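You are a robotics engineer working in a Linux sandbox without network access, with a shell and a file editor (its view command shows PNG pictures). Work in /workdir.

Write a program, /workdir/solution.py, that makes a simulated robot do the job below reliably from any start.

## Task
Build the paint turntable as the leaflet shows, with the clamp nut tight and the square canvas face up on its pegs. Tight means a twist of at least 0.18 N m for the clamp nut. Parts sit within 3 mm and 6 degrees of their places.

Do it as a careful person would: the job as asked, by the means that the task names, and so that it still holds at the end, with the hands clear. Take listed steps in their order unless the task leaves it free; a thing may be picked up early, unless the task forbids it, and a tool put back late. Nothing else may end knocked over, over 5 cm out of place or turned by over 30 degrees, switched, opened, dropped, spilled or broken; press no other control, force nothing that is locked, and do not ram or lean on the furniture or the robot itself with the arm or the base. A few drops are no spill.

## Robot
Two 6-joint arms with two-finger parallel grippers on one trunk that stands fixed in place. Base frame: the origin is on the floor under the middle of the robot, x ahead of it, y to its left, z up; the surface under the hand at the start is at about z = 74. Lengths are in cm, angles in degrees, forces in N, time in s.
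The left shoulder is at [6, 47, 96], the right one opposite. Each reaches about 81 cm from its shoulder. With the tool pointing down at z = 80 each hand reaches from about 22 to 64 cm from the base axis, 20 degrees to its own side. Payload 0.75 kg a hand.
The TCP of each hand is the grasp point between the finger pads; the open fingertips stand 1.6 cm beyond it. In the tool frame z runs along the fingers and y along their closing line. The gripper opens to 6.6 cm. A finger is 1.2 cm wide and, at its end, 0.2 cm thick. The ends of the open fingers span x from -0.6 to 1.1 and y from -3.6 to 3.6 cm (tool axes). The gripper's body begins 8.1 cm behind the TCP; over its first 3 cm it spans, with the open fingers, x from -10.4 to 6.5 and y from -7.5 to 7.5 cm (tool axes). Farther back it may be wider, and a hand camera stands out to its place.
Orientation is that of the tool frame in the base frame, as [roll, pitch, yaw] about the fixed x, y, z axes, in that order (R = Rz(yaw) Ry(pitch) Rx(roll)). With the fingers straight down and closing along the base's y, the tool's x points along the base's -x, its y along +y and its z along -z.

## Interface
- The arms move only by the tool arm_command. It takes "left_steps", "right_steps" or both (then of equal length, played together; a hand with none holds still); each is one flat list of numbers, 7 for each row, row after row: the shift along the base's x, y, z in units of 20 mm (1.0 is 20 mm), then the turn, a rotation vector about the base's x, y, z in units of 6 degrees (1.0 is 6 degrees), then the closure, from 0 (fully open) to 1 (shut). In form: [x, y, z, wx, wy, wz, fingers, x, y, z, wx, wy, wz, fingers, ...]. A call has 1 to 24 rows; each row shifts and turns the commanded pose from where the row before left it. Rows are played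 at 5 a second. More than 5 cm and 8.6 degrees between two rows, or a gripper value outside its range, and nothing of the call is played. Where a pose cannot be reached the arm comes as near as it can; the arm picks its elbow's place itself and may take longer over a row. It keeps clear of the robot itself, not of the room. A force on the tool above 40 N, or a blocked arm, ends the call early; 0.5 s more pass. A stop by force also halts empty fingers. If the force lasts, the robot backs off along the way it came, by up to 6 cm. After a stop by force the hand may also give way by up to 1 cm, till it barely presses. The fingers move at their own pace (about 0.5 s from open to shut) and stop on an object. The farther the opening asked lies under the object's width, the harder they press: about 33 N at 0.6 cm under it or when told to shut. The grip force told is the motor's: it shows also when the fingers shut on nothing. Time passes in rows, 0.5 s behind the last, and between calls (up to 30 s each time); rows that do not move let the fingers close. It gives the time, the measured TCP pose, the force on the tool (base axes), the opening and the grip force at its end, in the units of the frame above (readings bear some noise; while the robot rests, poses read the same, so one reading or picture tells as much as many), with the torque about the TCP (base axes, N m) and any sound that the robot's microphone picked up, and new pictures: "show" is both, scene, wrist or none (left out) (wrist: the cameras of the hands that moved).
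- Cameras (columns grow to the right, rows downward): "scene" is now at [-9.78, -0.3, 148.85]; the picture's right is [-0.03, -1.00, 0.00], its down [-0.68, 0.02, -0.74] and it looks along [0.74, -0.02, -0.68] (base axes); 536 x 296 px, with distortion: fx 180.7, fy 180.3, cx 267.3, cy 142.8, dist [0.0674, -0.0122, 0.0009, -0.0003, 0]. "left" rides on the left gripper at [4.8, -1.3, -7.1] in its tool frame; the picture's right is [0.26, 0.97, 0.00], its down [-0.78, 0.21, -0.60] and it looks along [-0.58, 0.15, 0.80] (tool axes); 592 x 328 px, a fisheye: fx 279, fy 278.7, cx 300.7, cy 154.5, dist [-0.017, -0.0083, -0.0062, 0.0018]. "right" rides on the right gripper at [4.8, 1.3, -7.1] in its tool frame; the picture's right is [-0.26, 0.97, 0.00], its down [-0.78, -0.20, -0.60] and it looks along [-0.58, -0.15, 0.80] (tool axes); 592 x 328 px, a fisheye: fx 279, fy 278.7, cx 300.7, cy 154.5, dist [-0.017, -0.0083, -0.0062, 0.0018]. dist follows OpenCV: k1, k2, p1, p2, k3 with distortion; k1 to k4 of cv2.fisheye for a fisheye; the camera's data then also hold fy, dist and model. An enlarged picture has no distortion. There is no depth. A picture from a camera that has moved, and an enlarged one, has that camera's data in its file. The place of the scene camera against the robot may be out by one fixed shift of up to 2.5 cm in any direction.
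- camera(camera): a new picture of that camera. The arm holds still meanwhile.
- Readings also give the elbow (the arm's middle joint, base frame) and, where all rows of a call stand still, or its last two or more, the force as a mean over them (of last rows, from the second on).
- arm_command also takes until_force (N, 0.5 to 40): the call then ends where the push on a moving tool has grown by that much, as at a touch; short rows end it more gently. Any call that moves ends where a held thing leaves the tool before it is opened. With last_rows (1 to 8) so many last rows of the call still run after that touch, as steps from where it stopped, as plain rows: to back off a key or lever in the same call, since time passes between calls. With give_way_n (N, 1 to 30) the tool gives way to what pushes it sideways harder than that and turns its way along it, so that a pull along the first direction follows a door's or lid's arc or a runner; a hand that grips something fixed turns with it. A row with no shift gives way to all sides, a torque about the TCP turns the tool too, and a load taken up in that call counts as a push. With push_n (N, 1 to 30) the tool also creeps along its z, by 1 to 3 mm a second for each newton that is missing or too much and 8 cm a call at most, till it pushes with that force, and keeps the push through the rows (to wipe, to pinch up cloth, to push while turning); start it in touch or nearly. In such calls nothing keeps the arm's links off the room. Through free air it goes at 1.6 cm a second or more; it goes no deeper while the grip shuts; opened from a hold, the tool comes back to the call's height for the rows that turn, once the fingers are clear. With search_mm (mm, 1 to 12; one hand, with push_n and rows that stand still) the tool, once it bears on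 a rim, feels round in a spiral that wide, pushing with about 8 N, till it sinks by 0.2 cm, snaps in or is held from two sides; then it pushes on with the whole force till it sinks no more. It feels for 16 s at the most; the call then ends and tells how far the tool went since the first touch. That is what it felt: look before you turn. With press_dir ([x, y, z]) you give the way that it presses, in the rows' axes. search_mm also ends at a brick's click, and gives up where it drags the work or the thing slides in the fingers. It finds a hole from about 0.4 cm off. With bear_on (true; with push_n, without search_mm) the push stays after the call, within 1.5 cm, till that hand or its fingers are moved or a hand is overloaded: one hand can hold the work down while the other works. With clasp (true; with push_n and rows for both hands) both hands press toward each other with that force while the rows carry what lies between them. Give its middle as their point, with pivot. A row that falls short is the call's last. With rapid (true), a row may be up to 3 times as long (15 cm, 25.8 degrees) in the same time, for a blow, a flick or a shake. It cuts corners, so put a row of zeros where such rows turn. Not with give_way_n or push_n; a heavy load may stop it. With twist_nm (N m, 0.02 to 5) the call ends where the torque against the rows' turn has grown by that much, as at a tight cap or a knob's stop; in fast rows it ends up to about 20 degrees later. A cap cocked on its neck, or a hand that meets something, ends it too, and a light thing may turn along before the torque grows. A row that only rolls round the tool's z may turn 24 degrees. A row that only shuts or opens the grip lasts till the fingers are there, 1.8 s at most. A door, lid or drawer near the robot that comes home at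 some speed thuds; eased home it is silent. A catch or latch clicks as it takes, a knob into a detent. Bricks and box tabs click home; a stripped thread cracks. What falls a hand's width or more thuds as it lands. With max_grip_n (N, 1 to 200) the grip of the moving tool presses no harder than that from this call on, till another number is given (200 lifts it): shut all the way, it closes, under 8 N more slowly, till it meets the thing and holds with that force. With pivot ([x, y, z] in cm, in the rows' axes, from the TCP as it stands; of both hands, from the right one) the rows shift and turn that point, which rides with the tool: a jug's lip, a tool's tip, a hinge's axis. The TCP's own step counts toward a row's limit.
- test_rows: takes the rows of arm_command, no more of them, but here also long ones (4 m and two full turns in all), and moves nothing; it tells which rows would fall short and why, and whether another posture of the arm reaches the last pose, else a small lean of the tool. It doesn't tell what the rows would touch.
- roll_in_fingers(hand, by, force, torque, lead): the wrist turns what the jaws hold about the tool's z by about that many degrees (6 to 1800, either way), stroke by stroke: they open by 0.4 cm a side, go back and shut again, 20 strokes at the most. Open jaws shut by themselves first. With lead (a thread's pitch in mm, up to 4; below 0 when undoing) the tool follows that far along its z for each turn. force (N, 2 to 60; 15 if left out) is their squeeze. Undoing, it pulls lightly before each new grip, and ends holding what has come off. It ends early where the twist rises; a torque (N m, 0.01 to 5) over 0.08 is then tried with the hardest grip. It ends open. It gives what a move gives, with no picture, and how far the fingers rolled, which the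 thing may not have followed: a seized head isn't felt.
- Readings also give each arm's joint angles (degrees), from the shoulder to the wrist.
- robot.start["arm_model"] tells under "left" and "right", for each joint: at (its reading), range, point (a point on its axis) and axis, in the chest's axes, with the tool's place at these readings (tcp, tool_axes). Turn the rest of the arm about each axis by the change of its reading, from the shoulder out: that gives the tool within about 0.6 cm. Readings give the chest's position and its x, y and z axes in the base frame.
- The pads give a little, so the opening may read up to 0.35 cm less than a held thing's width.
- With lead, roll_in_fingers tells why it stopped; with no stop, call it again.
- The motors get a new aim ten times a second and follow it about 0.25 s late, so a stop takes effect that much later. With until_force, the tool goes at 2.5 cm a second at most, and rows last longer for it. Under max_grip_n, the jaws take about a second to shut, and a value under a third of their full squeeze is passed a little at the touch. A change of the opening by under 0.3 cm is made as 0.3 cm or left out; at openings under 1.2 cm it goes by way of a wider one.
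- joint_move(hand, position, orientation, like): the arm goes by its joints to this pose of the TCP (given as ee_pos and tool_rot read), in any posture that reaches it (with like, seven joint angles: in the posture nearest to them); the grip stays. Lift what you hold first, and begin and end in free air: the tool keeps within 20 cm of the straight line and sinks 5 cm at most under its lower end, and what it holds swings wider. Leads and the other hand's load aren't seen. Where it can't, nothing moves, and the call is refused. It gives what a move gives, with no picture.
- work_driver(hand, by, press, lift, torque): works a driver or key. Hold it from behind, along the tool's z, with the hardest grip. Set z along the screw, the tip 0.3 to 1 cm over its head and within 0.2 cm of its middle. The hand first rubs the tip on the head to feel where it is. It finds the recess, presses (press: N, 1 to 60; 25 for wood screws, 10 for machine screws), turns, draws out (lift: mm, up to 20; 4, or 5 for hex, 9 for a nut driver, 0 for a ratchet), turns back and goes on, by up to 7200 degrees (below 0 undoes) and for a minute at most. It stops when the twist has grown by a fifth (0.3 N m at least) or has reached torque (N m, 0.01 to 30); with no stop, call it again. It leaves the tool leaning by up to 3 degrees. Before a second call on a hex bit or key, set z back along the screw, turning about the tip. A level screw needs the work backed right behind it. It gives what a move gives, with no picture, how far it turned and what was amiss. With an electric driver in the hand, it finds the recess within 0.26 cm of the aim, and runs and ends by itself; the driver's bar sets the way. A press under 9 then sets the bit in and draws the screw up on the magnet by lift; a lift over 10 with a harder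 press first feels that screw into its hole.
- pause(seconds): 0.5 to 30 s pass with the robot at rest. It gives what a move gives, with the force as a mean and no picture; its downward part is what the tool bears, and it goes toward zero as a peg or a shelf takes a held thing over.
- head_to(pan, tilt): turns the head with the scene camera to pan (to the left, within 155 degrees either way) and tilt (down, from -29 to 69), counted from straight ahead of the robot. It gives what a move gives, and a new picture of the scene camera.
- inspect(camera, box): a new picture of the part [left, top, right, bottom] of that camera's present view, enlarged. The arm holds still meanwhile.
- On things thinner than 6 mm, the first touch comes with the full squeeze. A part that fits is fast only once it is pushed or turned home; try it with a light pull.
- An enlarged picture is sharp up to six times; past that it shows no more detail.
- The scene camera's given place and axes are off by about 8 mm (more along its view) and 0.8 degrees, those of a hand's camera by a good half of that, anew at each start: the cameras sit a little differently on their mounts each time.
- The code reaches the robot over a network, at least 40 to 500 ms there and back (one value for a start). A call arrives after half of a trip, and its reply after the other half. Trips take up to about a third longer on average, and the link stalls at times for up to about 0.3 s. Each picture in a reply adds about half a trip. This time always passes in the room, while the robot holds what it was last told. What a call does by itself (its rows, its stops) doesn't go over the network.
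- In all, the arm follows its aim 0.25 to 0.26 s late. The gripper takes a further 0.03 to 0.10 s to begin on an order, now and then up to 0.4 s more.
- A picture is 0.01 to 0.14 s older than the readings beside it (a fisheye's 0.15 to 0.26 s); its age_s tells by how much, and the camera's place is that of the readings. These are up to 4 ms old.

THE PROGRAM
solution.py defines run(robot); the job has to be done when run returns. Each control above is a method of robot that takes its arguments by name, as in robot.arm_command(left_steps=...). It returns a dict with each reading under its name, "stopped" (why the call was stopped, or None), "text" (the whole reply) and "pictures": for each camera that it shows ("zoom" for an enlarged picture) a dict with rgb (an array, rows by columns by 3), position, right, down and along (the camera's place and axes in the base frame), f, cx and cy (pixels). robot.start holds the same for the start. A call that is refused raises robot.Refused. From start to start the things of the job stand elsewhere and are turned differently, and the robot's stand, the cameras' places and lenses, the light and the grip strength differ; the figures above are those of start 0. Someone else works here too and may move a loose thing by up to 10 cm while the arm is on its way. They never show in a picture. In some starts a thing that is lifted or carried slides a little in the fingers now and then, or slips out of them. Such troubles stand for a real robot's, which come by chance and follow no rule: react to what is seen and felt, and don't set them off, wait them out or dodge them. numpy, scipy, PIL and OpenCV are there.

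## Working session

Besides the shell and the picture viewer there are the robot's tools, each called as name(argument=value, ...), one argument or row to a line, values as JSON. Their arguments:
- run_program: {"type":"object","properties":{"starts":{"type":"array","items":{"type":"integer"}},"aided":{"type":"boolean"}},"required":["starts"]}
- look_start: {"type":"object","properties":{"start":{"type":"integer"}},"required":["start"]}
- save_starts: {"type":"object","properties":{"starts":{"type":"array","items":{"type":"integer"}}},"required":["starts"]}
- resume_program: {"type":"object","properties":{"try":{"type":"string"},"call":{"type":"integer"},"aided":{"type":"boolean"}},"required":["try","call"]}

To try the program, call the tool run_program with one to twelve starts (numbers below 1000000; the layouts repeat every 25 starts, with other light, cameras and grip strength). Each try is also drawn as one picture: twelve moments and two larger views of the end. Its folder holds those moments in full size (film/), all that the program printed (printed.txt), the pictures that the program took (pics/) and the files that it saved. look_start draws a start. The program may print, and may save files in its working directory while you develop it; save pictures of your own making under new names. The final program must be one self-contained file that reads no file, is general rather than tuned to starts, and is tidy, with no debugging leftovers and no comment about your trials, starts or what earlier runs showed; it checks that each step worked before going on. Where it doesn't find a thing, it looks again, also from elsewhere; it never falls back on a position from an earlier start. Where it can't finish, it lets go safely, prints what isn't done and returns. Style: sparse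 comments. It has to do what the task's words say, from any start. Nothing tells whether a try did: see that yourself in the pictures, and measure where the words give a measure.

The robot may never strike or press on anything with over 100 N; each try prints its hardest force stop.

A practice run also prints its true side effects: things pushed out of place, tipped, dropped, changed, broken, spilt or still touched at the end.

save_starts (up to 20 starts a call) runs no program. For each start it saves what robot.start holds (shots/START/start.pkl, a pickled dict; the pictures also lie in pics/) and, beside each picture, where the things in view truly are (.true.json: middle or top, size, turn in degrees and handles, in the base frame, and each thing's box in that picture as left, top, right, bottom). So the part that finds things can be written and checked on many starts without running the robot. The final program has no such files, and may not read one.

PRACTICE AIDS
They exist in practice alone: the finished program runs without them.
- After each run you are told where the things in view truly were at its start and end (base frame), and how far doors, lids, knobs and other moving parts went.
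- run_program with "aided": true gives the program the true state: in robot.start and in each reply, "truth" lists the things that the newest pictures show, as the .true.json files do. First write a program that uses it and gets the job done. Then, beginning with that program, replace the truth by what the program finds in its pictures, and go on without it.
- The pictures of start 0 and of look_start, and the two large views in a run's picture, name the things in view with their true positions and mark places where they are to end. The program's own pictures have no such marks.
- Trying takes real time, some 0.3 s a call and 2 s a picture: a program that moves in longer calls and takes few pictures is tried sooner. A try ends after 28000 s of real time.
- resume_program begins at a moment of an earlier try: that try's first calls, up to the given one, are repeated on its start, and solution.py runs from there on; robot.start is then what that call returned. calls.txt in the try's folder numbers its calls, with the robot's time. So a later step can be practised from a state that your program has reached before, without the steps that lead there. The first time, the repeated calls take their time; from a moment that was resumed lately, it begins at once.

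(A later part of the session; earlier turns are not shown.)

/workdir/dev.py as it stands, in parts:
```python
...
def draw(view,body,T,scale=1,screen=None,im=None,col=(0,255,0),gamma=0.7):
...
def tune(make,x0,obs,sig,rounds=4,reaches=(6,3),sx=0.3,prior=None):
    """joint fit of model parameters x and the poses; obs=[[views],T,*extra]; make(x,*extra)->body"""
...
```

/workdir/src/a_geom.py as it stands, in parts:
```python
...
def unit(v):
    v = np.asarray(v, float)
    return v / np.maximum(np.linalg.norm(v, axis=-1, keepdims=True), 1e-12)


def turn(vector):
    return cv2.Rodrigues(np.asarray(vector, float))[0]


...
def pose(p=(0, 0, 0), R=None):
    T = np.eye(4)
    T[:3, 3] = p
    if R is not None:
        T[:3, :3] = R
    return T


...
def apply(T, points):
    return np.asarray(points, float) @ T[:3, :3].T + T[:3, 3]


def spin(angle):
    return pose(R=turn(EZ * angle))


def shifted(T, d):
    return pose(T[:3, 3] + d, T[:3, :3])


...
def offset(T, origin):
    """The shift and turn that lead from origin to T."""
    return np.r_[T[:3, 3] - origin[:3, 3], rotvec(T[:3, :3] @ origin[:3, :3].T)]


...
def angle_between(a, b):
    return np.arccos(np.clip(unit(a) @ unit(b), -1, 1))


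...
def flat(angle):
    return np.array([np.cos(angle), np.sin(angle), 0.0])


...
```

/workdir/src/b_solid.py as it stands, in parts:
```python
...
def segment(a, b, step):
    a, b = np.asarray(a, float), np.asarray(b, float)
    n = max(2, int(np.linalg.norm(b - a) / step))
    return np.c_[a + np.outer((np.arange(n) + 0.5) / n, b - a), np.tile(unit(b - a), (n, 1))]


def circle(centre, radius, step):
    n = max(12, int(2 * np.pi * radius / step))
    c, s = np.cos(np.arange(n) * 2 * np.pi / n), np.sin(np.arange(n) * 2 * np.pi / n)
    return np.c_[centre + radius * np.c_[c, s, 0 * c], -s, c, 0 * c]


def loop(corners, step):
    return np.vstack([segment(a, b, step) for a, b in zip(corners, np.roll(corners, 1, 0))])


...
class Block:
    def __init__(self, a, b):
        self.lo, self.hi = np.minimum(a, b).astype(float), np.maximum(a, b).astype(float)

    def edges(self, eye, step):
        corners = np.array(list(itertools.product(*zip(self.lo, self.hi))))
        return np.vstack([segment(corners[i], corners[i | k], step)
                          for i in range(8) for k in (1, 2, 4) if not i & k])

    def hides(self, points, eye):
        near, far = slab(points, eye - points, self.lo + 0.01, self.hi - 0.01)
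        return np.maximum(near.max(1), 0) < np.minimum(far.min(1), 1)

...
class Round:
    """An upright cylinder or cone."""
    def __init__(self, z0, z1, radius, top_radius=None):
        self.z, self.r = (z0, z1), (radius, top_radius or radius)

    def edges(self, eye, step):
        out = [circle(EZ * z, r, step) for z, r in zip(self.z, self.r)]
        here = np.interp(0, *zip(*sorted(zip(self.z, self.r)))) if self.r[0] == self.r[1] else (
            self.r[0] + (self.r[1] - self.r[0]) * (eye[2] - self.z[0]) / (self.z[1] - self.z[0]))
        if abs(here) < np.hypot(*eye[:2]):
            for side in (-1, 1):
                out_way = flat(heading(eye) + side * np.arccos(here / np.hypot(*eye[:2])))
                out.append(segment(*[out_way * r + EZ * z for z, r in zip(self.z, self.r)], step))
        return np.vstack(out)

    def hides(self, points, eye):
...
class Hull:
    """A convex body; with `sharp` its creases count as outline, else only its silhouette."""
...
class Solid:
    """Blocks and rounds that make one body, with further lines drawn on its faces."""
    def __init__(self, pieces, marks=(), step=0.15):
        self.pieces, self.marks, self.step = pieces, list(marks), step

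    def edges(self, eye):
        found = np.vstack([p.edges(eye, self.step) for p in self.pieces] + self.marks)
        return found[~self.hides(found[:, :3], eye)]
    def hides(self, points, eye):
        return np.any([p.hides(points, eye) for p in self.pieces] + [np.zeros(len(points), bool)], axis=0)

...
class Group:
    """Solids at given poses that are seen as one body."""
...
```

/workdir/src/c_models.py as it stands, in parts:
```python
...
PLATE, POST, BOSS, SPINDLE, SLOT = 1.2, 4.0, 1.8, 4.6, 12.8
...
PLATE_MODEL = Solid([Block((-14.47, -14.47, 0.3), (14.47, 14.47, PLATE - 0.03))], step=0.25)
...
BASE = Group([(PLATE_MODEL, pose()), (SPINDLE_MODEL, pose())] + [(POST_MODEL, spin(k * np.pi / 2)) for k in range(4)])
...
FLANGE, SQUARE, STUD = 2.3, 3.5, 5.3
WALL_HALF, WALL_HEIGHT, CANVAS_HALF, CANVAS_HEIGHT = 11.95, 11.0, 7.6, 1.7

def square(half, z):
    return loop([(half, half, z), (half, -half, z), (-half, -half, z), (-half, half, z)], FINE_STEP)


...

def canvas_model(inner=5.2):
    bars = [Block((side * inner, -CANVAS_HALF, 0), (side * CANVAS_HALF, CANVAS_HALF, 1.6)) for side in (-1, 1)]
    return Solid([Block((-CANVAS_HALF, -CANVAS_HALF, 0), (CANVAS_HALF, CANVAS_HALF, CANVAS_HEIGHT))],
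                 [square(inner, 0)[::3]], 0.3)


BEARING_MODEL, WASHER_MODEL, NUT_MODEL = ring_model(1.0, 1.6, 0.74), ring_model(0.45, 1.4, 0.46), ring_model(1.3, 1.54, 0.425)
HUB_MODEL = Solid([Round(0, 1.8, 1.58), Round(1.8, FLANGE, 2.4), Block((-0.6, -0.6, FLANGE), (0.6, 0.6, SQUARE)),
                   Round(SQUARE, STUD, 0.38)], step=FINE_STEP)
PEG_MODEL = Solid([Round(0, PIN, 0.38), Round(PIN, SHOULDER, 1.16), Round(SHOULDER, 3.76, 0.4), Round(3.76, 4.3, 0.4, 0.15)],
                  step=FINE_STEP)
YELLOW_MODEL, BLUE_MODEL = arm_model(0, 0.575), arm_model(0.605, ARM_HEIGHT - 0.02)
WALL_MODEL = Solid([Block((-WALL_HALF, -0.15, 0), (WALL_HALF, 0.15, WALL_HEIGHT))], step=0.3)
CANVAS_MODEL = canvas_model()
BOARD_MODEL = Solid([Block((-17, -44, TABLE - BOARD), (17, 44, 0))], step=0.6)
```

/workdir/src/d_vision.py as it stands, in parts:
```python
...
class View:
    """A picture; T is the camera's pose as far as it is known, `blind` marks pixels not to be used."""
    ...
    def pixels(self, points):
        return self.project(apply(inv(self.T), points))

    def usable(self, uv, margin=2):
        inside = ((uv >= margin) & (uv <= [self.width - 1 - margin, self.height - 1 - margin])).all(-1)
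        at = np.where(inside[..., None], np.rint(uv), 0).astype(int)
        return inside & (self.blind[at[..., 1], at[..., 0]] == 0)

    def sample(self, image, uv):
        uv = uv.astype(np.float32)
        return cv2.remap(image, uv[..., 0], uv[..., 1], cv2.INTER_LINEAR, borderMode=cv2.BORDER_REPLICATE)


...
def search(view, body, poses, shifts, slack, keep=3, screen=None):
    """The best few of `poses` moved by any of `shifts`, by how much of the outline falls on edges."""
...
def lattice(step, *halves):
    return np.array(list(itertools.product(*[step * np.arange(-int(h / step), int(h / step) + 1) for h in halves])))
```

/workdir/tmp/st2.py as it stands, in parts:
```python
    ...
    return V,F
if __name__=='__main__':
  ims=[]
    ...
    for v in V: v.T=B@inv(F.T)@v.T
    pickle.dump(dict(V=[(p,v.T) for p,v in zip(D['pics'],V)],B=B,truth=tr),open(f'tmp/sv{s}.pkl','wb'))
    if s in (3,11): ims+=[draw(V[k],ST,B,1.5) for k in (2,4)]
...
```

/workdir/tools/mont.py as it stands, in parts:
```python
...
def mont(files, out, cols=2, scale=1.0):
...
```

View /workdir/tmp/m.png

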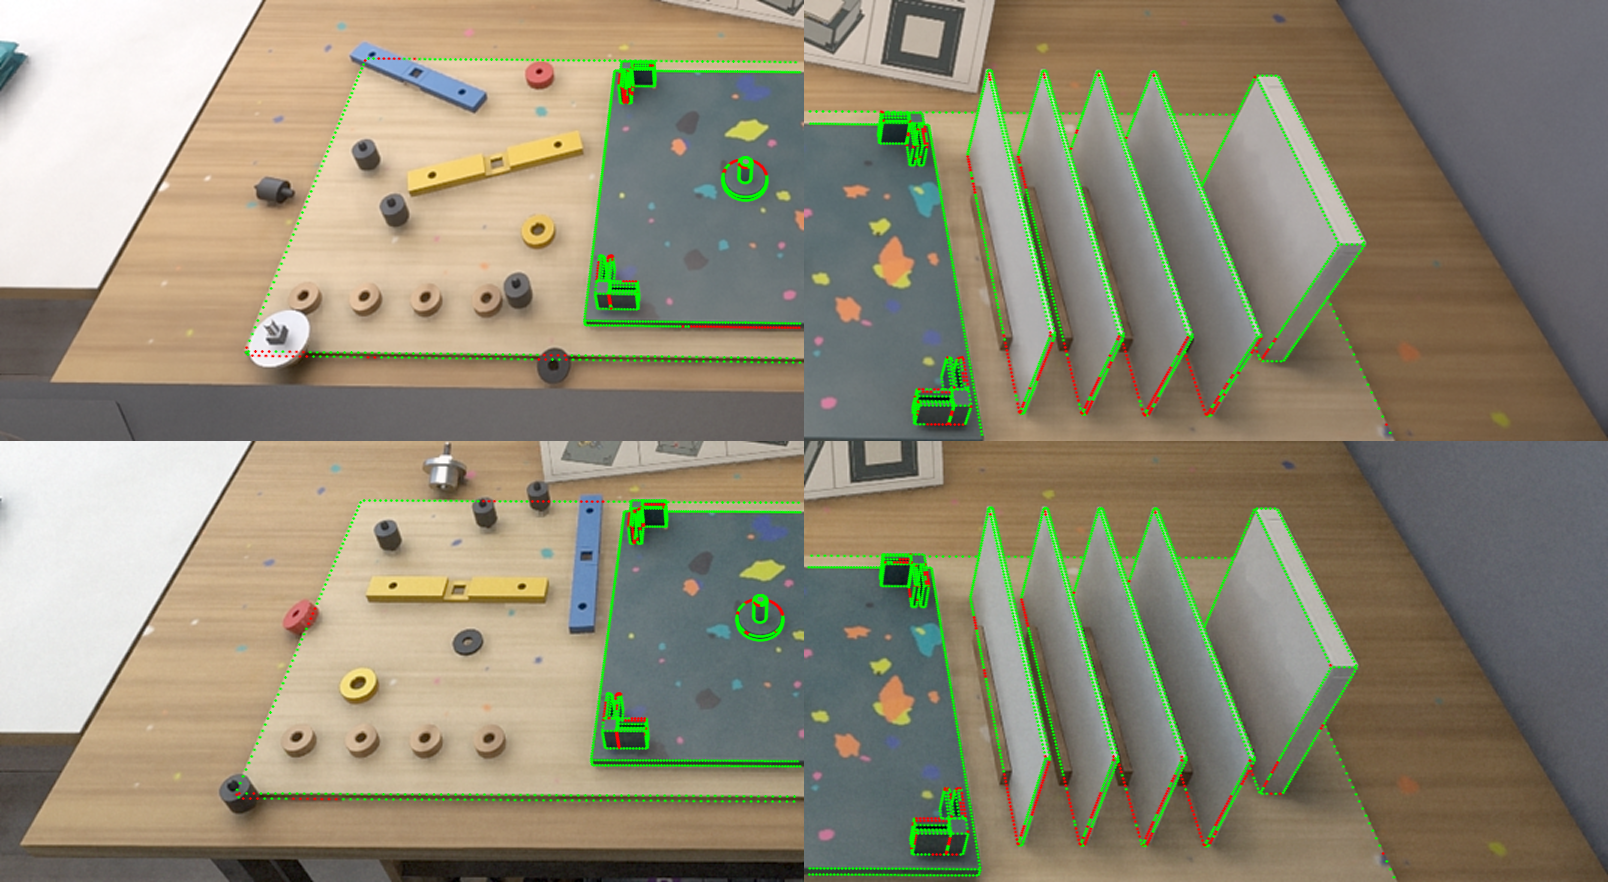

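```bash
cd /workdir; cat > tmp/obst.py <<'E'
import sys,time; sys.path.insert(0,'/workdir')
from dev import *
def load(s):
    D=pickle.load(open(f'tmp/sv{s}.pkl','rb')); V=[]
    for p,T in D['V']: v=View(p); v.T=T; V.append(v)
    return V,D['B'],D['truth']
def top(v,xs,ys,z):
    x,y=np.meshgrid(xs,ys,indexing='ij'); uv=v.pixels(np.stack([x,y,0*x+z],-1))
    return (255*(v.sample(v.rgb,uv)[...,::-1]/255.)**0.55).astype(np.uint8).copy()
if __name__=='__main__':
  ims=[]
  for s,k,z in ((3,0,83.3),(11,0,74),(16,0,74),(19,0,74)):
    V,B,tr=load(s); xs=np.arange(110,-30,-0.25); ys=np.arange(90,-90,-0.25)
    im=top(V[k],xs,ys,z)
    for x in range(-20,110,10):
        r=int((110-x)*4); cv2.line(im,(0,r),(719,r),(0,255,0),1); cv2.putText(im,str(x),(2,r-2),0,0.4,(0,0,255))
    for y in range(-80,90,10):
        c=int((90-y)*4); cv2.line(im,(c,0),(c,559),(0,160,0),1); cv2.putText(im,str(y),(c+2,12),0,0.4,(0,0,255))
    ims.append(im)
  mont(ims,'tmp/m.png',2,1)
E
python3 tmp/obst.py
```

```text
(no output)
```

View /workdir/tmp/m.png

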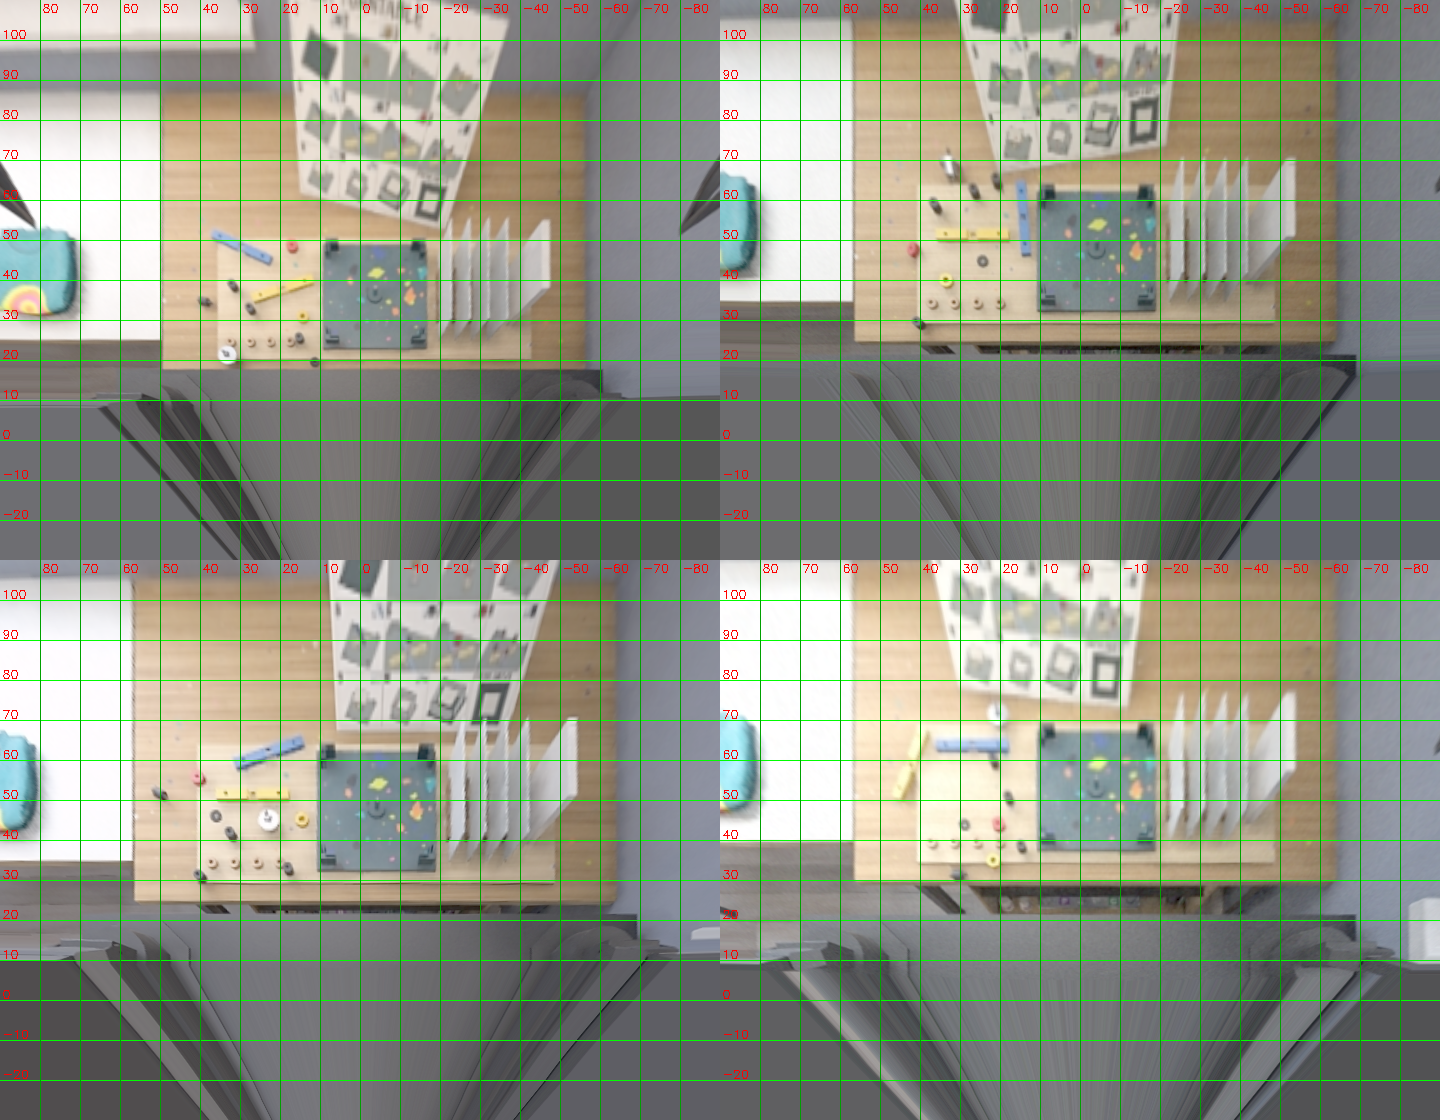

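```bash
cd /workdir; cat > tmp/leaf.py <<'E'
import sys,time; sys.path.insert(0,'/workdir'); sys.path.insert(0,'/workdir/tmp')
from obst import *
def leaf(x):
    w,h,l=x; up=np.array([np.sin(l),0,np.cos(l)])*h
    return Solid([],[loop([(0,w,0),(0,-w,0),up+(0,-w,0),up+(0,w,0)],0.7)])
obs=[]; ims=[]
for s in (3,7,11,16,19,1):
    V,B,tr=load(s); best=None
    for l in (0.3,0.5,0.7):
      for h in (26,30,34):
        b=leaf([21.5,h,l]); c=search(V[0],b,[B@pose([25,0,-0.9])@spin(a*DEG) for a in range(-15,16,3)],lattice(1,6,16,0),1,1)
        F=Fit(V[:1],b,c[0],[2,2,.01,.001,.001,.1],(4,3))
        if best is None or F.score>best[0]: best=F.score,F.T,l,h
    print(s,best[0],best[2:],offset(best[1],B)*[1,1,1,57,57,57]); obs.append([[V[0],V[1]],best[1]]); ims.append(draw(V[0],leaf([21.5,best[3],best[2]]),best[1],3)[100:500,450:1150])
mont(ims,'tmp/m.png',3,0.8); pickle.dump([o[1] for o in obs],open('tmp/leafT.pkl','wb'))
E
sed -i 's/return np.any(\[p.hides(points, eye) for p in self.pieces\] + \[np.zeros(len(points), bool)\], axis=0)/return np.any([p.hides(points, eye) for p in self.pieces] + [np.zeros(len(points), bool)], axis=0)/' src/b_solid.py; python3 tmp/leaf.py
```

```text
3 0.8216529835961129 (0.5, 30) [ 26.07   0.67  -0.9   -0.     0.   -14.96]
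7 0.8285688844806499 (0.5, 30) [24.21  0.21 -0.9   0.01  0.    8.36]
11 0.8037316430876872 (0.5, 30) [24.91  3.5  -0.9   0.01  0.    9.96]
16 0.8509472116414079 (0.5, 30) [ 22.33 -11.65  -0.9    0.01   0.     1.38]
19 0.8338658060583138 (0.5, 30) [24.99 13.4  -0.9  -0.    0.   -7.41]
1 0.8254663764816265 (0.5, 30) [27.11  5.25 -0.9  -0.    0.   -6.73]
```

View /workdir/tmp/m.png

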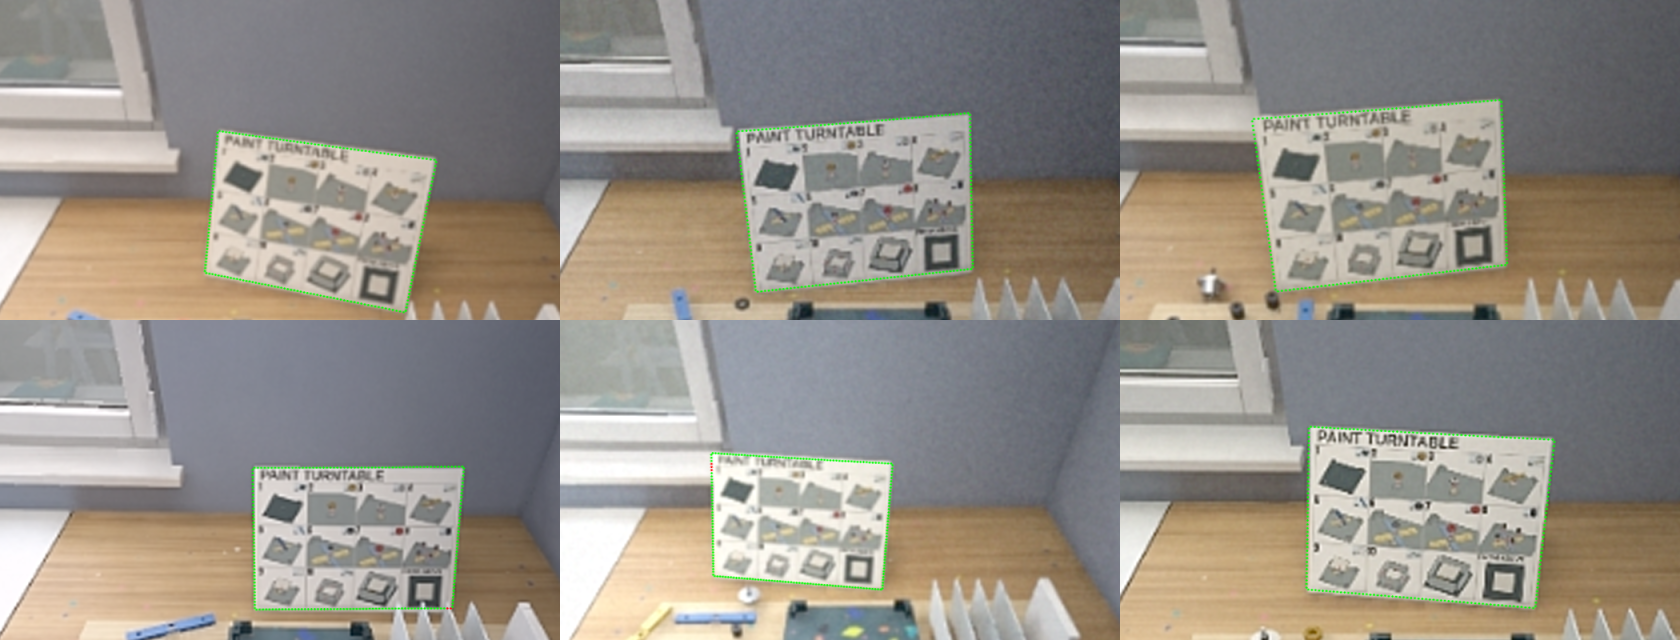

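```bash
cd /workdir; cat > tmp/can.py <<'E'
import sys,time; sys.path.insert(0,'/workdir'); sys.path.insert(0,'/workdir/tmp')
from obst import *
PP=[(s,p) for s in (3,7) for p in pickle.load(open(f'runs/009_start{s}/data.pkl','rb'))['pics'] if p['tag']=='canvas']
def can(x): return Solid([Block((-7.6,-7.6,0),(7.6,7.6,x[1]))],[square(x[0],0)[::2]],0.2)
obs=[]
for s,p in PP:
    v=View(p['pic']); T0=pose([40.8 if s==3 else 45.8,-4-37.6-0.85,82.5],turn(-EX*np.pi/2)); eye=v.T[:3,3]
    poses=[pose(eye)@pose(R=turn(w))@pose(-eye)@T0 for w in lattice(3*DEG,6.1*DEG,6.1*DEG,6.1*DEG)[::2]]
    best=None
    for inner in (4.8,5.2,5.6):
        b=can([inner,1.7]); c=search(v,b,poses,lattice(0.5,1.6,1.6,1.1),4,4)
        F=max((Fit([v],b,T,[2,2,2,.1,.1,.1],(12,6)) for T in c),key=lambda f:f.score)
        if best is None or F.score>best[0]: best=F.score,inner,F.T
    print(s,best[:2]); obs.append([[v],best[2]])
x=tune(can,[5.2,1.7],obs,[2,2,2,.1,.1,.1],5,(10,4),[.4,.1])
ims=[draw(o[0][0],can(x),o[1]) for o in obs[:3]]
def rg(x): return Solid([Round(0,x[0],x[1])],[circle(EZ*x[0],x[2],.1)],.1)
obs=[]
for s in (3,7,11,16,19,1):
    V,B,tr=load(s); o=[]
    for k in range(4):
        b=rg([1,1.25,.45]); c=search(V[2],b,[B@pose([-13.2,21+5*k,0])],lattice(.1,1,1,0),1,1)
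        F=Fit(V[2:3],b,c[0],[1,1,.01,.001,.001,.001],(3,)); o.append(offset(F.T,B)[:2]); obs.append([[V[2]],F.T])
    print(s,*o)
x=tune(rg,[1,1.25,.45],obs,[1,1,.01,.001,.001,.001],3,(3,3))
mont(ims,'tmp/m.png',3,0.8)
E
python3 tmp/can.py
```

```text
3 (np.float64(0.6620019601020924), 5.2)
3 (np.float64(0.7755502441298229), 5.2)
3 (np.float64(0.7002275809091836), 5.2)
3 (np.float64(0.5980827350268568), 5.2)
7 (np.float64(0.7216854259500292), 5.2)
7 (np.float64(0.7980069442630665), 5.2)
7 (np.float64(0.7198071062405585), 5.2)
7 (np.float64(0.6210920916723632), 5.2)
x [5.18, 1.656] 
sd [0.002, 0.005] 
score 0.715677976828714
3 [-12.05  20.72] [-12.86  25.29] [-12.11  30.02] [-12.39  34.65]
7 [-13.29  21.59] [-14.14  25.57] [-14.36  31.  ] [-12.39  34.67]
11 [-14.13  22.06] [-13.03  25.73] [-12.15  30.08] [-12.45  34.72]
16 [-13.58  21.71] [-12.73  25.33] [-12.27  30.07] [-12.39  34.64]
19 [-13.92  21.92] [-14.25  25.51] [-12.29  30.04] [-12.38  34.64]
1 [-12.26  21.17] [-12.64  25.32] [-12.24  30.05] [-12.43  34.71]
x [1.172, 1.244, 0.439] 
sd [0.019, 0.004, 0.007] 
score 0.4897066518331938
```

View /workdir/tmp/m.png

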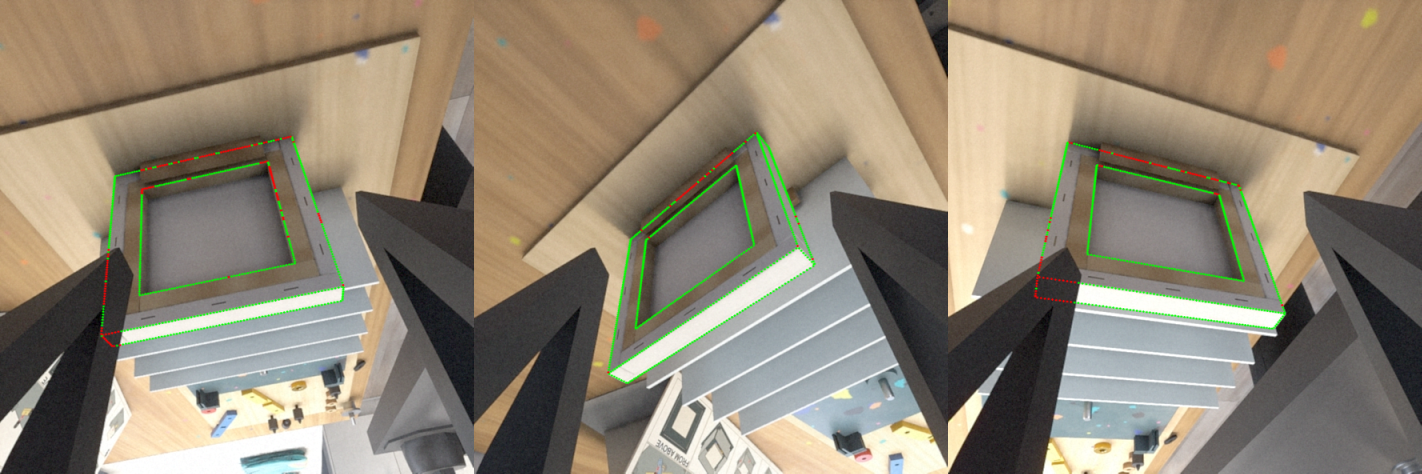

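```bash
cd /workdir; cat > tmp/col.py <<'E'
import sys,time; sys.path.insert(0,'/workdir'); sys.path.insert(0,'/workdir/tmp')
from obst import *
def feats(v):
    L=np.log(cv2.GaussianBlur(v.rgb.astype(np.float32),(0,0),0.7)+6); return np.dstack([L[...,0]-L[...,1],L[...,2]-L[...,1],L[...,1]])
for s in (3,7,11,16,19,1):
    V,B,tr=load(s); v=V[2]; F=feats(v); out={}; n=0
    for t in tr+[dict(name='board',centre=apply(B,[-8,17,0])),dict(name='table',centre=apply(B,[8,53,-1])),dict(name='plate',centre=apply(B,[-7,10,1]))]:
        if 'wall' in t['name'] or 'square' in t['name'] or 'base' in t['name']: continue
        name=t['name'].split()[-1]; c=np.array(t['centre'])
        if name=='arm': name+=str(n); n+=1; c=c+flat(t['yaw']*DEG)*3.5
        if name in('bearing','nut','washer'): P=c+1.05*np.array([flat(a) for a in np.arange(0,6.28,.2)])+[0,0,t['size'][2]/2]
        elif name=='hub': P=c+1.2*np.array([flat(a) for a in np.arange(0,6.28,.2)])
        else: P=c+lattice(.2,.6,.6,0)
        f=v.sample(F,v.pixels(P)[None])[0]; out.setdefault(name,[]).append(f)
    print(s,' '.join(f"{k}{np.round(np.median(np.vstack(f),0),2).tolist()}" for k,f in out.items()))
E
python3 tmp/col.py
```

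```text
3 bearing[0.25, -0.9100000262260437, 5.199999809265137] hub[0.009999999776482582, 0.03999999910593033, 5.369999885559082] arm0[0.20999999344348907, -0.8100000023841858, 5.309999942779541] arm1[-0.3199999928474426, 0.3499999940395355, 4.949999809265137] washer[0.05000000074505806, -0.019999999552965164, 3.869999885559082] peg[0.05000000074505806, -0.019999999552965164, 4.130000114440918] nut[0.8600000143051147, -0.05999999865889549, 4.519999980926514] board[0.1599999964237213, -0.25, 5.110000133514404] table[0.23999999463558197, -0.3100000023841858, 5.079999923706055] plate[-0.11999999731779099, 0.029999999329447746, 4.579999923706055]
7 bearing[0.28999999165534973, -1.159999966621399, 4.010000228881836] hub[0.029999999329447746, -0.029999999329447746, 4.760000228881836] arm0[0.1899999976158142, -0.8799999952316284, 5.059999942779541] arm1[-0.3799999952316284, 0.4000000059604645, 4.760000228881836] washer[0.029999999329447746, -0.0, 4.039999961853027] peg[0.019999999552965164, 0.019999999552965164, 4.03000020980835] nut[0.7099999785423279, -0.009999999776482582, 4.449999809265137] board[0.15000000596046448, -0.23000000417232513, 4.599999904632568] table[0.1899999976158142, -0.2800000011920929, 4.889999866485596] plate[-0.1899999976158142, 0.07000000029802322, 4.380000114440918]
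11 bearing[0.11999999731779099, -0.7400000095367432, 5.369999885559082] hub[0.019999999552965164, -0.029999999329447746, 5.0] arm0[0.18000000715255737, -0.8399999737739563, 5.25] arm1[-0.4000000059604645, 0.3799999952316284, 4.760000228881836] washer[0.009999999776482582, -0.009999999776482582, 4.230000019073486] peg[0.07999999821186066, -0.10000000149011612, 3.75] nut[0.8100000023841858, -0.07000000029802322, 4.510000228881836] board[0.12999999523162842, -0.25, 5.090000152587891] table[0.20000000298023224, -0.30000001192092896, 5.019999980926514] plate[-0.18000000715255737, 0.03999999910593033, 4.5]
16 bearing[0.25, -0.9100000262260437, 5.090000152587891] hub[0.019999999552965164, 0.029999999329447746, 5.360000133514404] arm0[0.18000000715255737, -0.7599999904632568, 5.239999771118164] arm1[-0.3199999928474426, 0.4000000059604645, 4.789999961853027] washer[-0.0, 0.07000000029802322, 4.320000171661377] peg[0.019999999552965164, 0.03999999910593033, 4.090000152587891] nut[0.5699999928474426, 0.05000000074505806, 4.829999923706055] board[0.12999999523162842, -0.1899999976158142, 5.079999923706055] table[0.20000000298023224, -0.23000000417232513, 5.03000020980835] plate[-0.17000000178813934, 0.10000000149011612, 4.480000019073486]
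19 bearing[0.1899999976158142, -0.8799999952316284, 5.179999828338623] hub[-0.019999999552965164, 0.05000000074505806, 4.949999809265137] arm0[0.18000000715255737, -0.7400000095367432, 5.050000190734863] arm1[-0.3400000035762787, 0.3799999952316284, 4.800000190734863] washer[-0.019999999552965164, 0.029999999329447746, 4.199999809265137] peg[-0.0, 0.0, 3.9100000858306885] nut[0.7400000095367432, -0.0, 4.449999809265137] board[0.11999999731779099, -0.23999999463558197, 5.019999980926514] table[0.1899999976158142, -0.2800000011920929, 4.980000019073486] plate[-0.1899999976158142, 0.07000000029802322, 4.420000076293945]
1 bearing[0.25999999046325684, -0.9399999976158142, 4.809999942779541] hub[0.019999999552965164, -0.05999999865889549, 5.269999980926514] arm0[0.17000000178813934, -0.9700000286102295, 5.300000190734863] arm1[-0.36000001430511475, 0.3499999940395355, 4.940000057220459] washer[-0.009999999776482582, -0.009999999776482582, 4.210000038146973] peg[0.009999999776482582, -0.03999999910593033, 4.21999979019165] nut[1.0, -0.09000000357627869, 4.170000076293945] board[0.11999999731779099, -0.25, 5.119999885559082] table[0.20999999344348907, -0.3400000035762787, 5.039999961853027] plate[-0.17000000178813934, 0.03999999910593033, 4.53000020980835]
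```

```bash
cd /workdir; python3 - <<'E'
s=open('src/b_solid.py').read()
s=s.replace("""        self.lo, self.hi = np.minimum(a, b).astype(float), np.maximum(a, b).astype(float)

    def edges(self, eye, step):
        corners = np.array(list(itertools.product(*zip(self.lo, self.hi))))
        return np.vstack([segment(corners[i], corners[i | k], step)
""","""        self.lo, self.hi = np.minimum(a, b).astype(float), np.maximum(a, b).astype(float)
        self.corners = np.array(list(itertools.product(*zip(self.lo, self.hi))))

    def edges(self, eye, step):
        return np.vstack([segment(self.corners[i], self.corners[i | k], step)
""")
s=s.replace("""        self.z, self.r = (z0, z1), (radius, top_radius or radius)
""","""        self.z, self.r = (z0, z1), (radius, top_radius or radius)
        self.corners = np.vstack([circle(EZ * z, r, 0.5)[:, :3] for z, r in zip(self.z, self.r)])
""")
s=s.replace("""        self.pieces, self.marks, self.step = pieces, list(marks), step
""","""        self.pieces, self.marks, self.step = pieces, list(marks), step
        corners = np.vstack([p.corners for p in pieces])
        self.bounds = Block(corners.min(0), corners.max(0))
""")
s=s.replace("""        return np.any([p.hides(points, eye) for p in self.pieces] + [np.zeros(len(points), bool)], axis=0)

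    def distance(self, points):
        return np.min([p.distance(points) for p in self.pieces], axis=0)
""","""        hidden = self.bounds.hides(points, eye)
        if len(self.pieces) > 1 or not isinstance(self.pieces[0], Block):
            hidden[hidden] = np.any([p.hides(points[hidden], eye) for p in self.pieces], axis=0)
        return hidden

    def distance(self, points):
        found = self.bounds.distance(points)
        near = found < 2
        if near.any():
            found[near] = np.min([p.distance(points[near]) for p in self.pieces], axis=0)
        return found

    def cloud(self, step):
        return np.vstack([p.corners for p in self.pieces] + [p.edges(EZ, step)[:, :3] for p in self.pieces])
""")
s=s.replace("""        here = np.interp(0, *zip(*sorted(zip(self.z, self.r)))) if self.r[0] == self.r[1] else (
            self.r[0] + (self.r[1] - self.r[0]) * (eye[2] - self.z[0]) / (self.z[1] - self.z[0]))
""","""        here = self.r[0] + (self.r[1] - self.r[0]) * (eye[2] - self.z[0]) / (self.z[1] - self.z[0])
""")
open('src/b_solid.py','w').write(s)
s=open('src/c_models.py').read()
a=s.index("def canvas_model"); b=s.index("BEARING_MODEL, WASHER")
s=s[:a]+s[b:]
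s=s.replace("CANVAS_MODEL = canvas_model()\n","""CANVAS_MODEL = Solid([Block((-CANVAS_HALF, -CANVAS_HALF, 0), (CANVAS_HALF, CANVAS_HALF, CANVAS_HEIGHT))],
                     [square(5.2, 0)[::3]], 0.3)
""").replace("11.95, 11.0, 7.6, 1.7","11.95, 11.0, 7.6, 1.66")
s+='''LEAFLET_MODEL = Solid([Hull([(x, y, z) for x, z in ((0, 0), (14.4, 26.3), (14.4, 0)) for y in (-21.5, 21.5)])], step=0.7)
HOLDER_MODEL = Solid([Round(0, 1.2, 1.25)])
RACKED_WALLS = [pose([0, -17.9 - 4.5 * k, 0]) for k in range(4)]
RACKED_CANVAS = pose([0, -38.43, CANVAS_HALF], turn(-EX * np.pi / 2))
STATION = Group([(BASE, pose()), (BOARD_MODEL, pose()), (CANVAS_MODEL, RACKED_CANVAS)] + [(WALL_MODEL, T) for T in RACKED_WALLS])


def ramp(value, zero, one):
    return np.clip((value - zero) / (one - zero), 0, 1)


# Colours go by log ratios: red to green, blue to green, and brightness to that of the wood.
COLOURS = {
    "yellow": lambda r, b, light: ramp(b, -0.42, -0.6) * ramp(r, -0.03, 0.05) * ramp(r, 0.55, 0.4),
    "blue": lambda r, b, light: ramp(r, -0.1, -0.22) * ramp(b, 0.14, 0.26),
    "red": lambda r, b, light: ramp(r, 0.3, 0.48) * ramp(b, -0.36, -0.2) * ramp(b, 0.3, 0.15),
    "dark": lambda r, b, light: ramp(r - b, 0.34, 0.18) * ramp(r, -0.16, -0.07) * ramp(light, -0.15, -0.45),
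    "metal": lambda r, b, light: ramp(r - b, 0.27, 0.13) * ramp(r, -0.15, -0.07) * (0.5 + 0.5 * ramp(light, -0.7, -0.3)),
}


class Kind:
    """A sort of part. Its origin is the middle of its underside as built in; `rests` are the tilts at which it lies still."""

    def __init__(self, name, solid, colour=None, rests=(0,), count=1):
        self.name, self.solid, self.colour, self.count = name, solid, colour, count
        self.middle = (solid.bounds.lo + solid.bounds.hi) / 2
        self.radius = solid.bounds.hi[0]
        self.long = self.radius > 5
        self.cloud = solid.cloud(0.8)
        headings = np.arange(0, 180, 5) if self.long else np.arange(0, 360, 20)
        self.rests = [turn(EZ * a * DEG) @ turn(EX * tilt * DEG) for tilt in rests for a in (headings if tilt or self.long else [0])]


BEARING = Kind("thrust bearing", BEARING_MODEL, "yellow")
HUB = Kind("hub", HUB_MODEL, "metal", (0, 65.5, 124))
YELLOW = Kind("yellow arm", YELLOW_MODEL, "yellow")
BLUE = Kind("blue arm", BLUE_MODEL, "blue")
WASHER = Kind("washer", WASHER_MODEL, "dark")
NUT = Kind("clamp nut", NUT_MODEL, "red")
PEG = Kind("peg", PEG_MODEL, "dark", (0, 90), 4)
CANVAS = Kind("canvas", CANVAS_MODEL)
WALL = Kind("wall", WALL_MODEL, count=4)
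LOOSE = (BEARING, HUB, YELLOW, BLUE, WASHER, NUT, PEG)


class Thing:
    def __init__(self, kind, T, score=1.0):
        self.kind, self.T, self.score = kind, T, score

    @property
    def middle(self):
        return apply(self.T, self.kind.middle)


'''
open('src/c_models.py','w').write(s)
E
cat > src/d_wfind.py <<'E'
# ---------------------------------------------------------------- finding loose parts

class Ground:
    """The table, the board on it and the base's plate."""

    def __init__(self, board):
        self.board = self.base = board

    def height(self, points):
        on_board = (np.abs(apply(inv(self.board), points)[..., :2]) < BOARD_MODEL.bounds.hi[:2]).all(-1)
        on_plate = (np.abs(apply(inv(self.base), points)[..., :2]) < PLATE_MODEL.bounds.hi[:2]).all(-1)
        return np.where(on_plate, BOARD + PLATE, np.where(on_board, BOARD, TABLE))

    def dropped(self, kind, T):
        points = apply(T, kind.cloud)
        return shifted(T, EZ * (self.height(points) - points[:, 2]).max())

    def slopes(self, place):
        """The tilts that a step in the ground may give a thing lying near it."""
        ways = circle(0 * EZ, 1.0, 0.2)[:, :3]
        downhill = -(self.height(place + 2.4 * ways) - BOARD) @ ways
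        if np.linalg.norm(downhill) < 0.1:
            return [np.eye(3)]
        return [turn(np.cross(EZ, unit(downhill)) * a * DEG) for a in (0, 18, 36)]


class Plan:
    """A picture laid flat on the level of the loose parts."""

    def __init__(self, view, centre, halves, step=0.12):
        self.view, self.step, self.level = view, step, BOARD + 0.7
        self.origin = np.r_[np.asarray(centre)[:2] - halves, self.level]
        x, y = np.meshgrid(*[np.arange(0, 2 * h, step) for h in halves], indexing="ij")
        points = self.origin + np.stack([x, y, 0 * x], -1)
        uv = view.pixels(points)
        self.known = view.usable(uv) & ((points - view.T[:3, 3]) @ view.T[:3, 2] > 1)
        logs = np.log(cv2.GaussianBlur(view.rgb.astype(np.float32), (0, 0), 0.7) + 6)
        wood = (np.abs(logs[..., 0] - logs[..., 2] - 0.42) < 0.25) & (view.blind == 0)
        bright = np.median(logs[..., 1][wood]) if wood.mean() > 0.03 else np.median(logs[..., 1]) + 0.5
        r, g, b = np.moveaxis(view.sample(logs, uv), -1, 0)
        self.colour = r - g, b - g, g - bright

    def cells(self, points):
        eye = self.view.T[:3, 3]
        return ((eye + (points - eye) * (self.level - eye[2]) / (points[:, 2:] - eye[2])) - self.origin)[:, :2] / self.step

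    def at(self, cell, z):
        eye = self.view.T[:3, 3]
        return eye + (self.origin + np.r_[cell, 0] * self.step - eye) * (z - eye[2]) / (self.level - eye[2])

    def match(self, share, kind, T, play):
        """Shifts a part's silhouette to where its colour fills it and is missing round it."""
        outlines = [self.cells(apply(T, piece.corners)) for piece in kind.solid.pieces]
        lo = np.floor(np.vstack(outlines).min(0)).astype(int) - 5
        size = np.ceil(np.vstack(outlines).max(0)).astype(int) + 5 - lo
        inside = np.zeros(size, np.uint8)
        for outline in outlines:
            cv2.fillConvexPoly(inside, cv2.convexHull(np.rint((outline - lo)[:, ::-1] * 8).astype(np.int32)), 1, shift=3)
        rim = cv2.dilate(inside, cv2.getStructuringElement(cv2.MORPH_ELLIPSE, (9, 9))) - inside
        n = int(play / self.step)
        patch = cv2.warpAffine(share, np.float32([[1, 0, n - lo[1]], [0, 1, n - lo[0]]]), tuple(int(k) for k in size[::-1] + 2 * n),
                               flags=cv2.INTER_NEAREST, borderValue=0.3)
        score = cv2.matchTemplate(patch, (inside / inside.sum() - rim / rim.sum()).astype(np.float32), cv2.TM_CCORR)
        middle = apply(T, kind.middle)
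        cell = self.cells(middle[None])[0] + np.unravel_index(score.argmax(), score.shape) - n
        return score.max(), shifted(T, self.at(cell, middle[2]) - middle)

    def stand(self, kind, cell, R, ground):
        """The pose of a part that rests on the ground and has its middle in line with a cell."""
        T = pose(self.at(cell, self.level) - R @ kind.middle, R)
        for _ in range(2):
            z = apply(ground.dropped(kind, T), kind.middle)[2]
            T = pose(self.at(cell, z) - R @ kind.middle, R)
        return T

    def find(self, kind, ground, most=8, screen=None):
        share = np.where(self.known, COLOURS[kind.colour](*self.colour), 0.3).astype(np.float32)
        width = (3.5 if kind.long else 0.55 * kind.radius) / self.step
        blob = cv2.GaussianBlur(share * self.known, (0, 0), width) - 0.7 * cv2.GaussianBlur(share * self.known, (0, 0), 2.5 * width)
        peaks = np.argwhere((blob == cv2.dilate(blob, np.ones((15, 15)))) & (blob > (0.03 if kind.long else 0.15)))
        found = []
        for cell in sorted(peaks, key=lambda cell: -blob[tuple(cell)])[:most]:
            slopes = [np.eye(3)] if kind.long else ground.slopes(self.at(cell, self.level))
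            tried = [self.match(share, kind, self.stand(kind, cell, S @ R, ground), 4 if kind.long else 1.2)
                     for R in kind.rests for S in slopes]
            tried.sort(key=lambda item: -item[0])
            fits = [self.refine(share, kind, T, ground, screen) for score, T in tried[:4] if score > max(0.25, tried[0][0] - 0.12)]
            found += sorted(fits, key=lambda thing: -thing.score)[:1]
        return [thing for thing in found if thing.score > 0.2]

    def refine(self, share, kind, T, ground, screen):
        T = self.stand(kind, self.cells(apply(T, kind.middle)[None])[0], T[:3, :3], ground)
        scale = self.view.f[0] / np.linalg.norm(T[:3, 3] - self.view.T[:3, 3])
        reach = int(np.clip(0.35 * scale, 3, 12))
        fit = Fit([self.view], kind.solid, T, [0.5, 0.5, 0.2, 0.1, 0.1, 0.2], (reach, 3), screen=screen)
        return Thing(kind, fit.T, fit.score * self.match(share, kind, fit.T, 0)[0])


def sort_out(found):
    """The best of the findings that neither overlap nor exceed the kit's count."""
    kept = []
    for thing in sorted(found, key=lambda thing: -thing.score):
        free = all(a.kind.solid.distance(apply(inv(a.T), b.middle[None]))[0] > 0.8
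                   for other in kept for a, b in ((thing, other), (other, thing)))
        if free and sum(other.kind is thing.kind for other in kept) < thing.kind.count:
            kept.append(thing)
    return kept


E
cat > tmp/det.py <<'E'
import sys,time; sys.path.insert(0,'/workdir'); sys.path.insert(0,'/workdir/tmp')
from obst import *
ims=[]
for s in (3,7,11,16,19,1):
    V,B,tr=load(s); v=V[2]; g=Ground(B); t=time.time()
    P=Plan(v,apply(B,[1,27,0]),np.array([24,28])); found=sum([P.find(k,g) for k in LOOSE],[]); kept=sort_out(found)
    im=draw(v,None,None,1.5); print(s,round(time.time()-t,1),len(kept))
    for th in kept:
        t=min(tr,key=lambda t:np.linalg.norm(t['centre']-th.middle)); draw(v,th.kind.solid,th.T,1.5,im=im)
        print('   %s %.2f d=%.1f tilt %d/%d'%(th.kind.name,th.score,np.linalg.norm(t['centre']-th.middle),angle_between(th.T[:3,2],EZ)/DEG,t['tilt']),'' if th.kind.name.split()[-1] in t['name'] else 'WRONG',end=';')
    print('\n   others',[(th.kind.name[-6:],round(float(th.score),2)) for th in found if th not in kept and th.score>.3])
    ims.append(im)
mont(ims,'tmp/m.png',2,1)
E
python3 tmp/det.py
```

```text
3 2.3 10
   yellow arm 0.85 d=0.1 tilt 0/0 ;   thrust bearing 0.81 d=0.1 tilt 3/0 ;   clamp nut 0.68 d=0.2 tilt 0/0 ;   hub 0.67 d=0.3 tilt 1/0 ;   blue arm 0.63 d=0.3 tilt 0/0 ;   peg 0.49 d=0.1 tilt 4/0 ;   peg 0.41 d=0.2 tilt 1/0 ;   washer 0.40 d=2.5 tilt 13/0 WRONG;   peg 0.37 d=0.4 tilt 90/90 ;   peg 0.22 d=0.7 tilt 12/0 ;
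   others [('earing', 0.32), ('washer', 0.38), ('washer', 0.38)]
7 2.4 10
   yellow arm 0.79 d=0.1 tilt 1/0 ;   blue arm 0.75 d=0.2 tilt 2/0 ;   clamp nut 0.72 d=0.2 tilt 1/0 ;   thrust bearing 0.67 d=0.5 tilt 28/34 ;   peg 0.65 d=0.9 tilt 26/0 ;   washer 0.61 d=0.2 tilt 5/0 ;   peg 0.52 d=0.2 tilt 7/0 ;   peg 0.44 d=0.1 tilt 2/0 ;   peg 0.42 d=0.2 tilt 0/0 ;   hub 0.37 d=0.3 tilt 66/65 ;
   others [('earing', 0.32), ('washer', 0.41), ('washer', 0.39), ('washer', 0.39), ('washer', 0.41), ('peg', 0.46)]
11 2.3 10
   yellow arm 0.82 d=0.1 tilt 0/0 ;   thrust bearing 0.80 d=0.2 tilt 2/0 ;   blue arm 0.72 d=0.2 tilt 7/0 ;   clamp nut 0.68 d=0.2 tilt 27/28 ;   washer 0.65 d=0.1 tilt 2/0 ;   peg 0.48 d=0.2 tilt 2/0 ;   peg 0.42 d=2.8 tilt 129/0 ;   peg 0.41 d=1.2 tilt 49/0 ;   peg 0.30 d=2.5 tilt 106/0 ;   hub 0.25 d=1.6 tilt 72/66 ;
   others [('earing', 0.35), ('earing', 0.31), ('washer', 0.36), ('washer', 0.41), ('washer', 0.39), ('washer', 0.36)]
16 1.6 10
   thrust bearing 0.83 d=0.1 tilt 2/0 ;   yellow arm 0.80 d=0.1 tilt 0/0 ;   washer 0.77 d=0.2 tilt 1/0 ;   clamp nut 0.72 d=0.2 tilt 1/0 ;   blue arm 0.66 d=0.1 tilt 0/0 ;   hub 0.61 d=0.3 tilt 1/0 ;   peg 0.56 d=0.1 tilt 3/0 ;   peg 0.53 d=0.2 tilt 1/0 ;   peg 0.49 d=0.2 tilt 0/0 ;   peg 0.47 d=0.2 tilt 89/90 ;
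   others [('earing', 0.35), ('washer', 0.47), ('washer', 0.41), ('washer', 0.4), ('peg', 0.35)]
19 1.4 10
   clamp nut 0.76 d=0.1 tilt 2/0 ;   washer 0.73 d=0.1 tilt 2/0 ;   blue arm 0.66 d=0.2 tilt 0/0 ;   yellow arm 0.65 d=0.2 tilt 7/9 ;   thrust bearing 0.63 d=0.1 tilt 2/0 ;   peg 0.61 d=0.2 tilt 89/90 ;   peg 0.56 d=0.1 tilt 5/0 ;   hub 0.56 d=0.4 tilt 2/0 ;   peg 0.36 d=1.4 tilt 92/0 ;   peg 0.29 d=0.6 tilt 8/0 ;
   others [('earing', 0.3), ('ow arm', 0.65), ('washer', 0.35), ('washer', 0.37), ('washer', 0.4), ('washer', 0.38), ('peg', 0.31)]
1 1.5 10
   yellow arm 0.86 d=0.1 tilt 0/0 ;   thrust bearing 0.78 d=0.2 tilt 3/0 ;   washer 0.70 d=0.1 tilt 2/0 ;   clamp nut 0.65 d=0.2 tilt 23/25 ;   blue arm 0.61 d=0.2 tilt 4/5 ;   hub 0.53 d=0.4 tilt 2/0 ;   peg 0.50 d=0.0 tilt 3/0 ;   peg 0.40 d=0.2 tilt 3/0 ;   peg 0.32 d=0.3 tilt 8/0 ;   peg 0.29 d=3.4 tilt 116/0 ;
   others [('earing', 0.33), ('earing', 0.33), ('washer', 0.4), ('washer', 0.41), ('washer', 0.39), ('washer', 0.43), ('peg', 0.64)]
```

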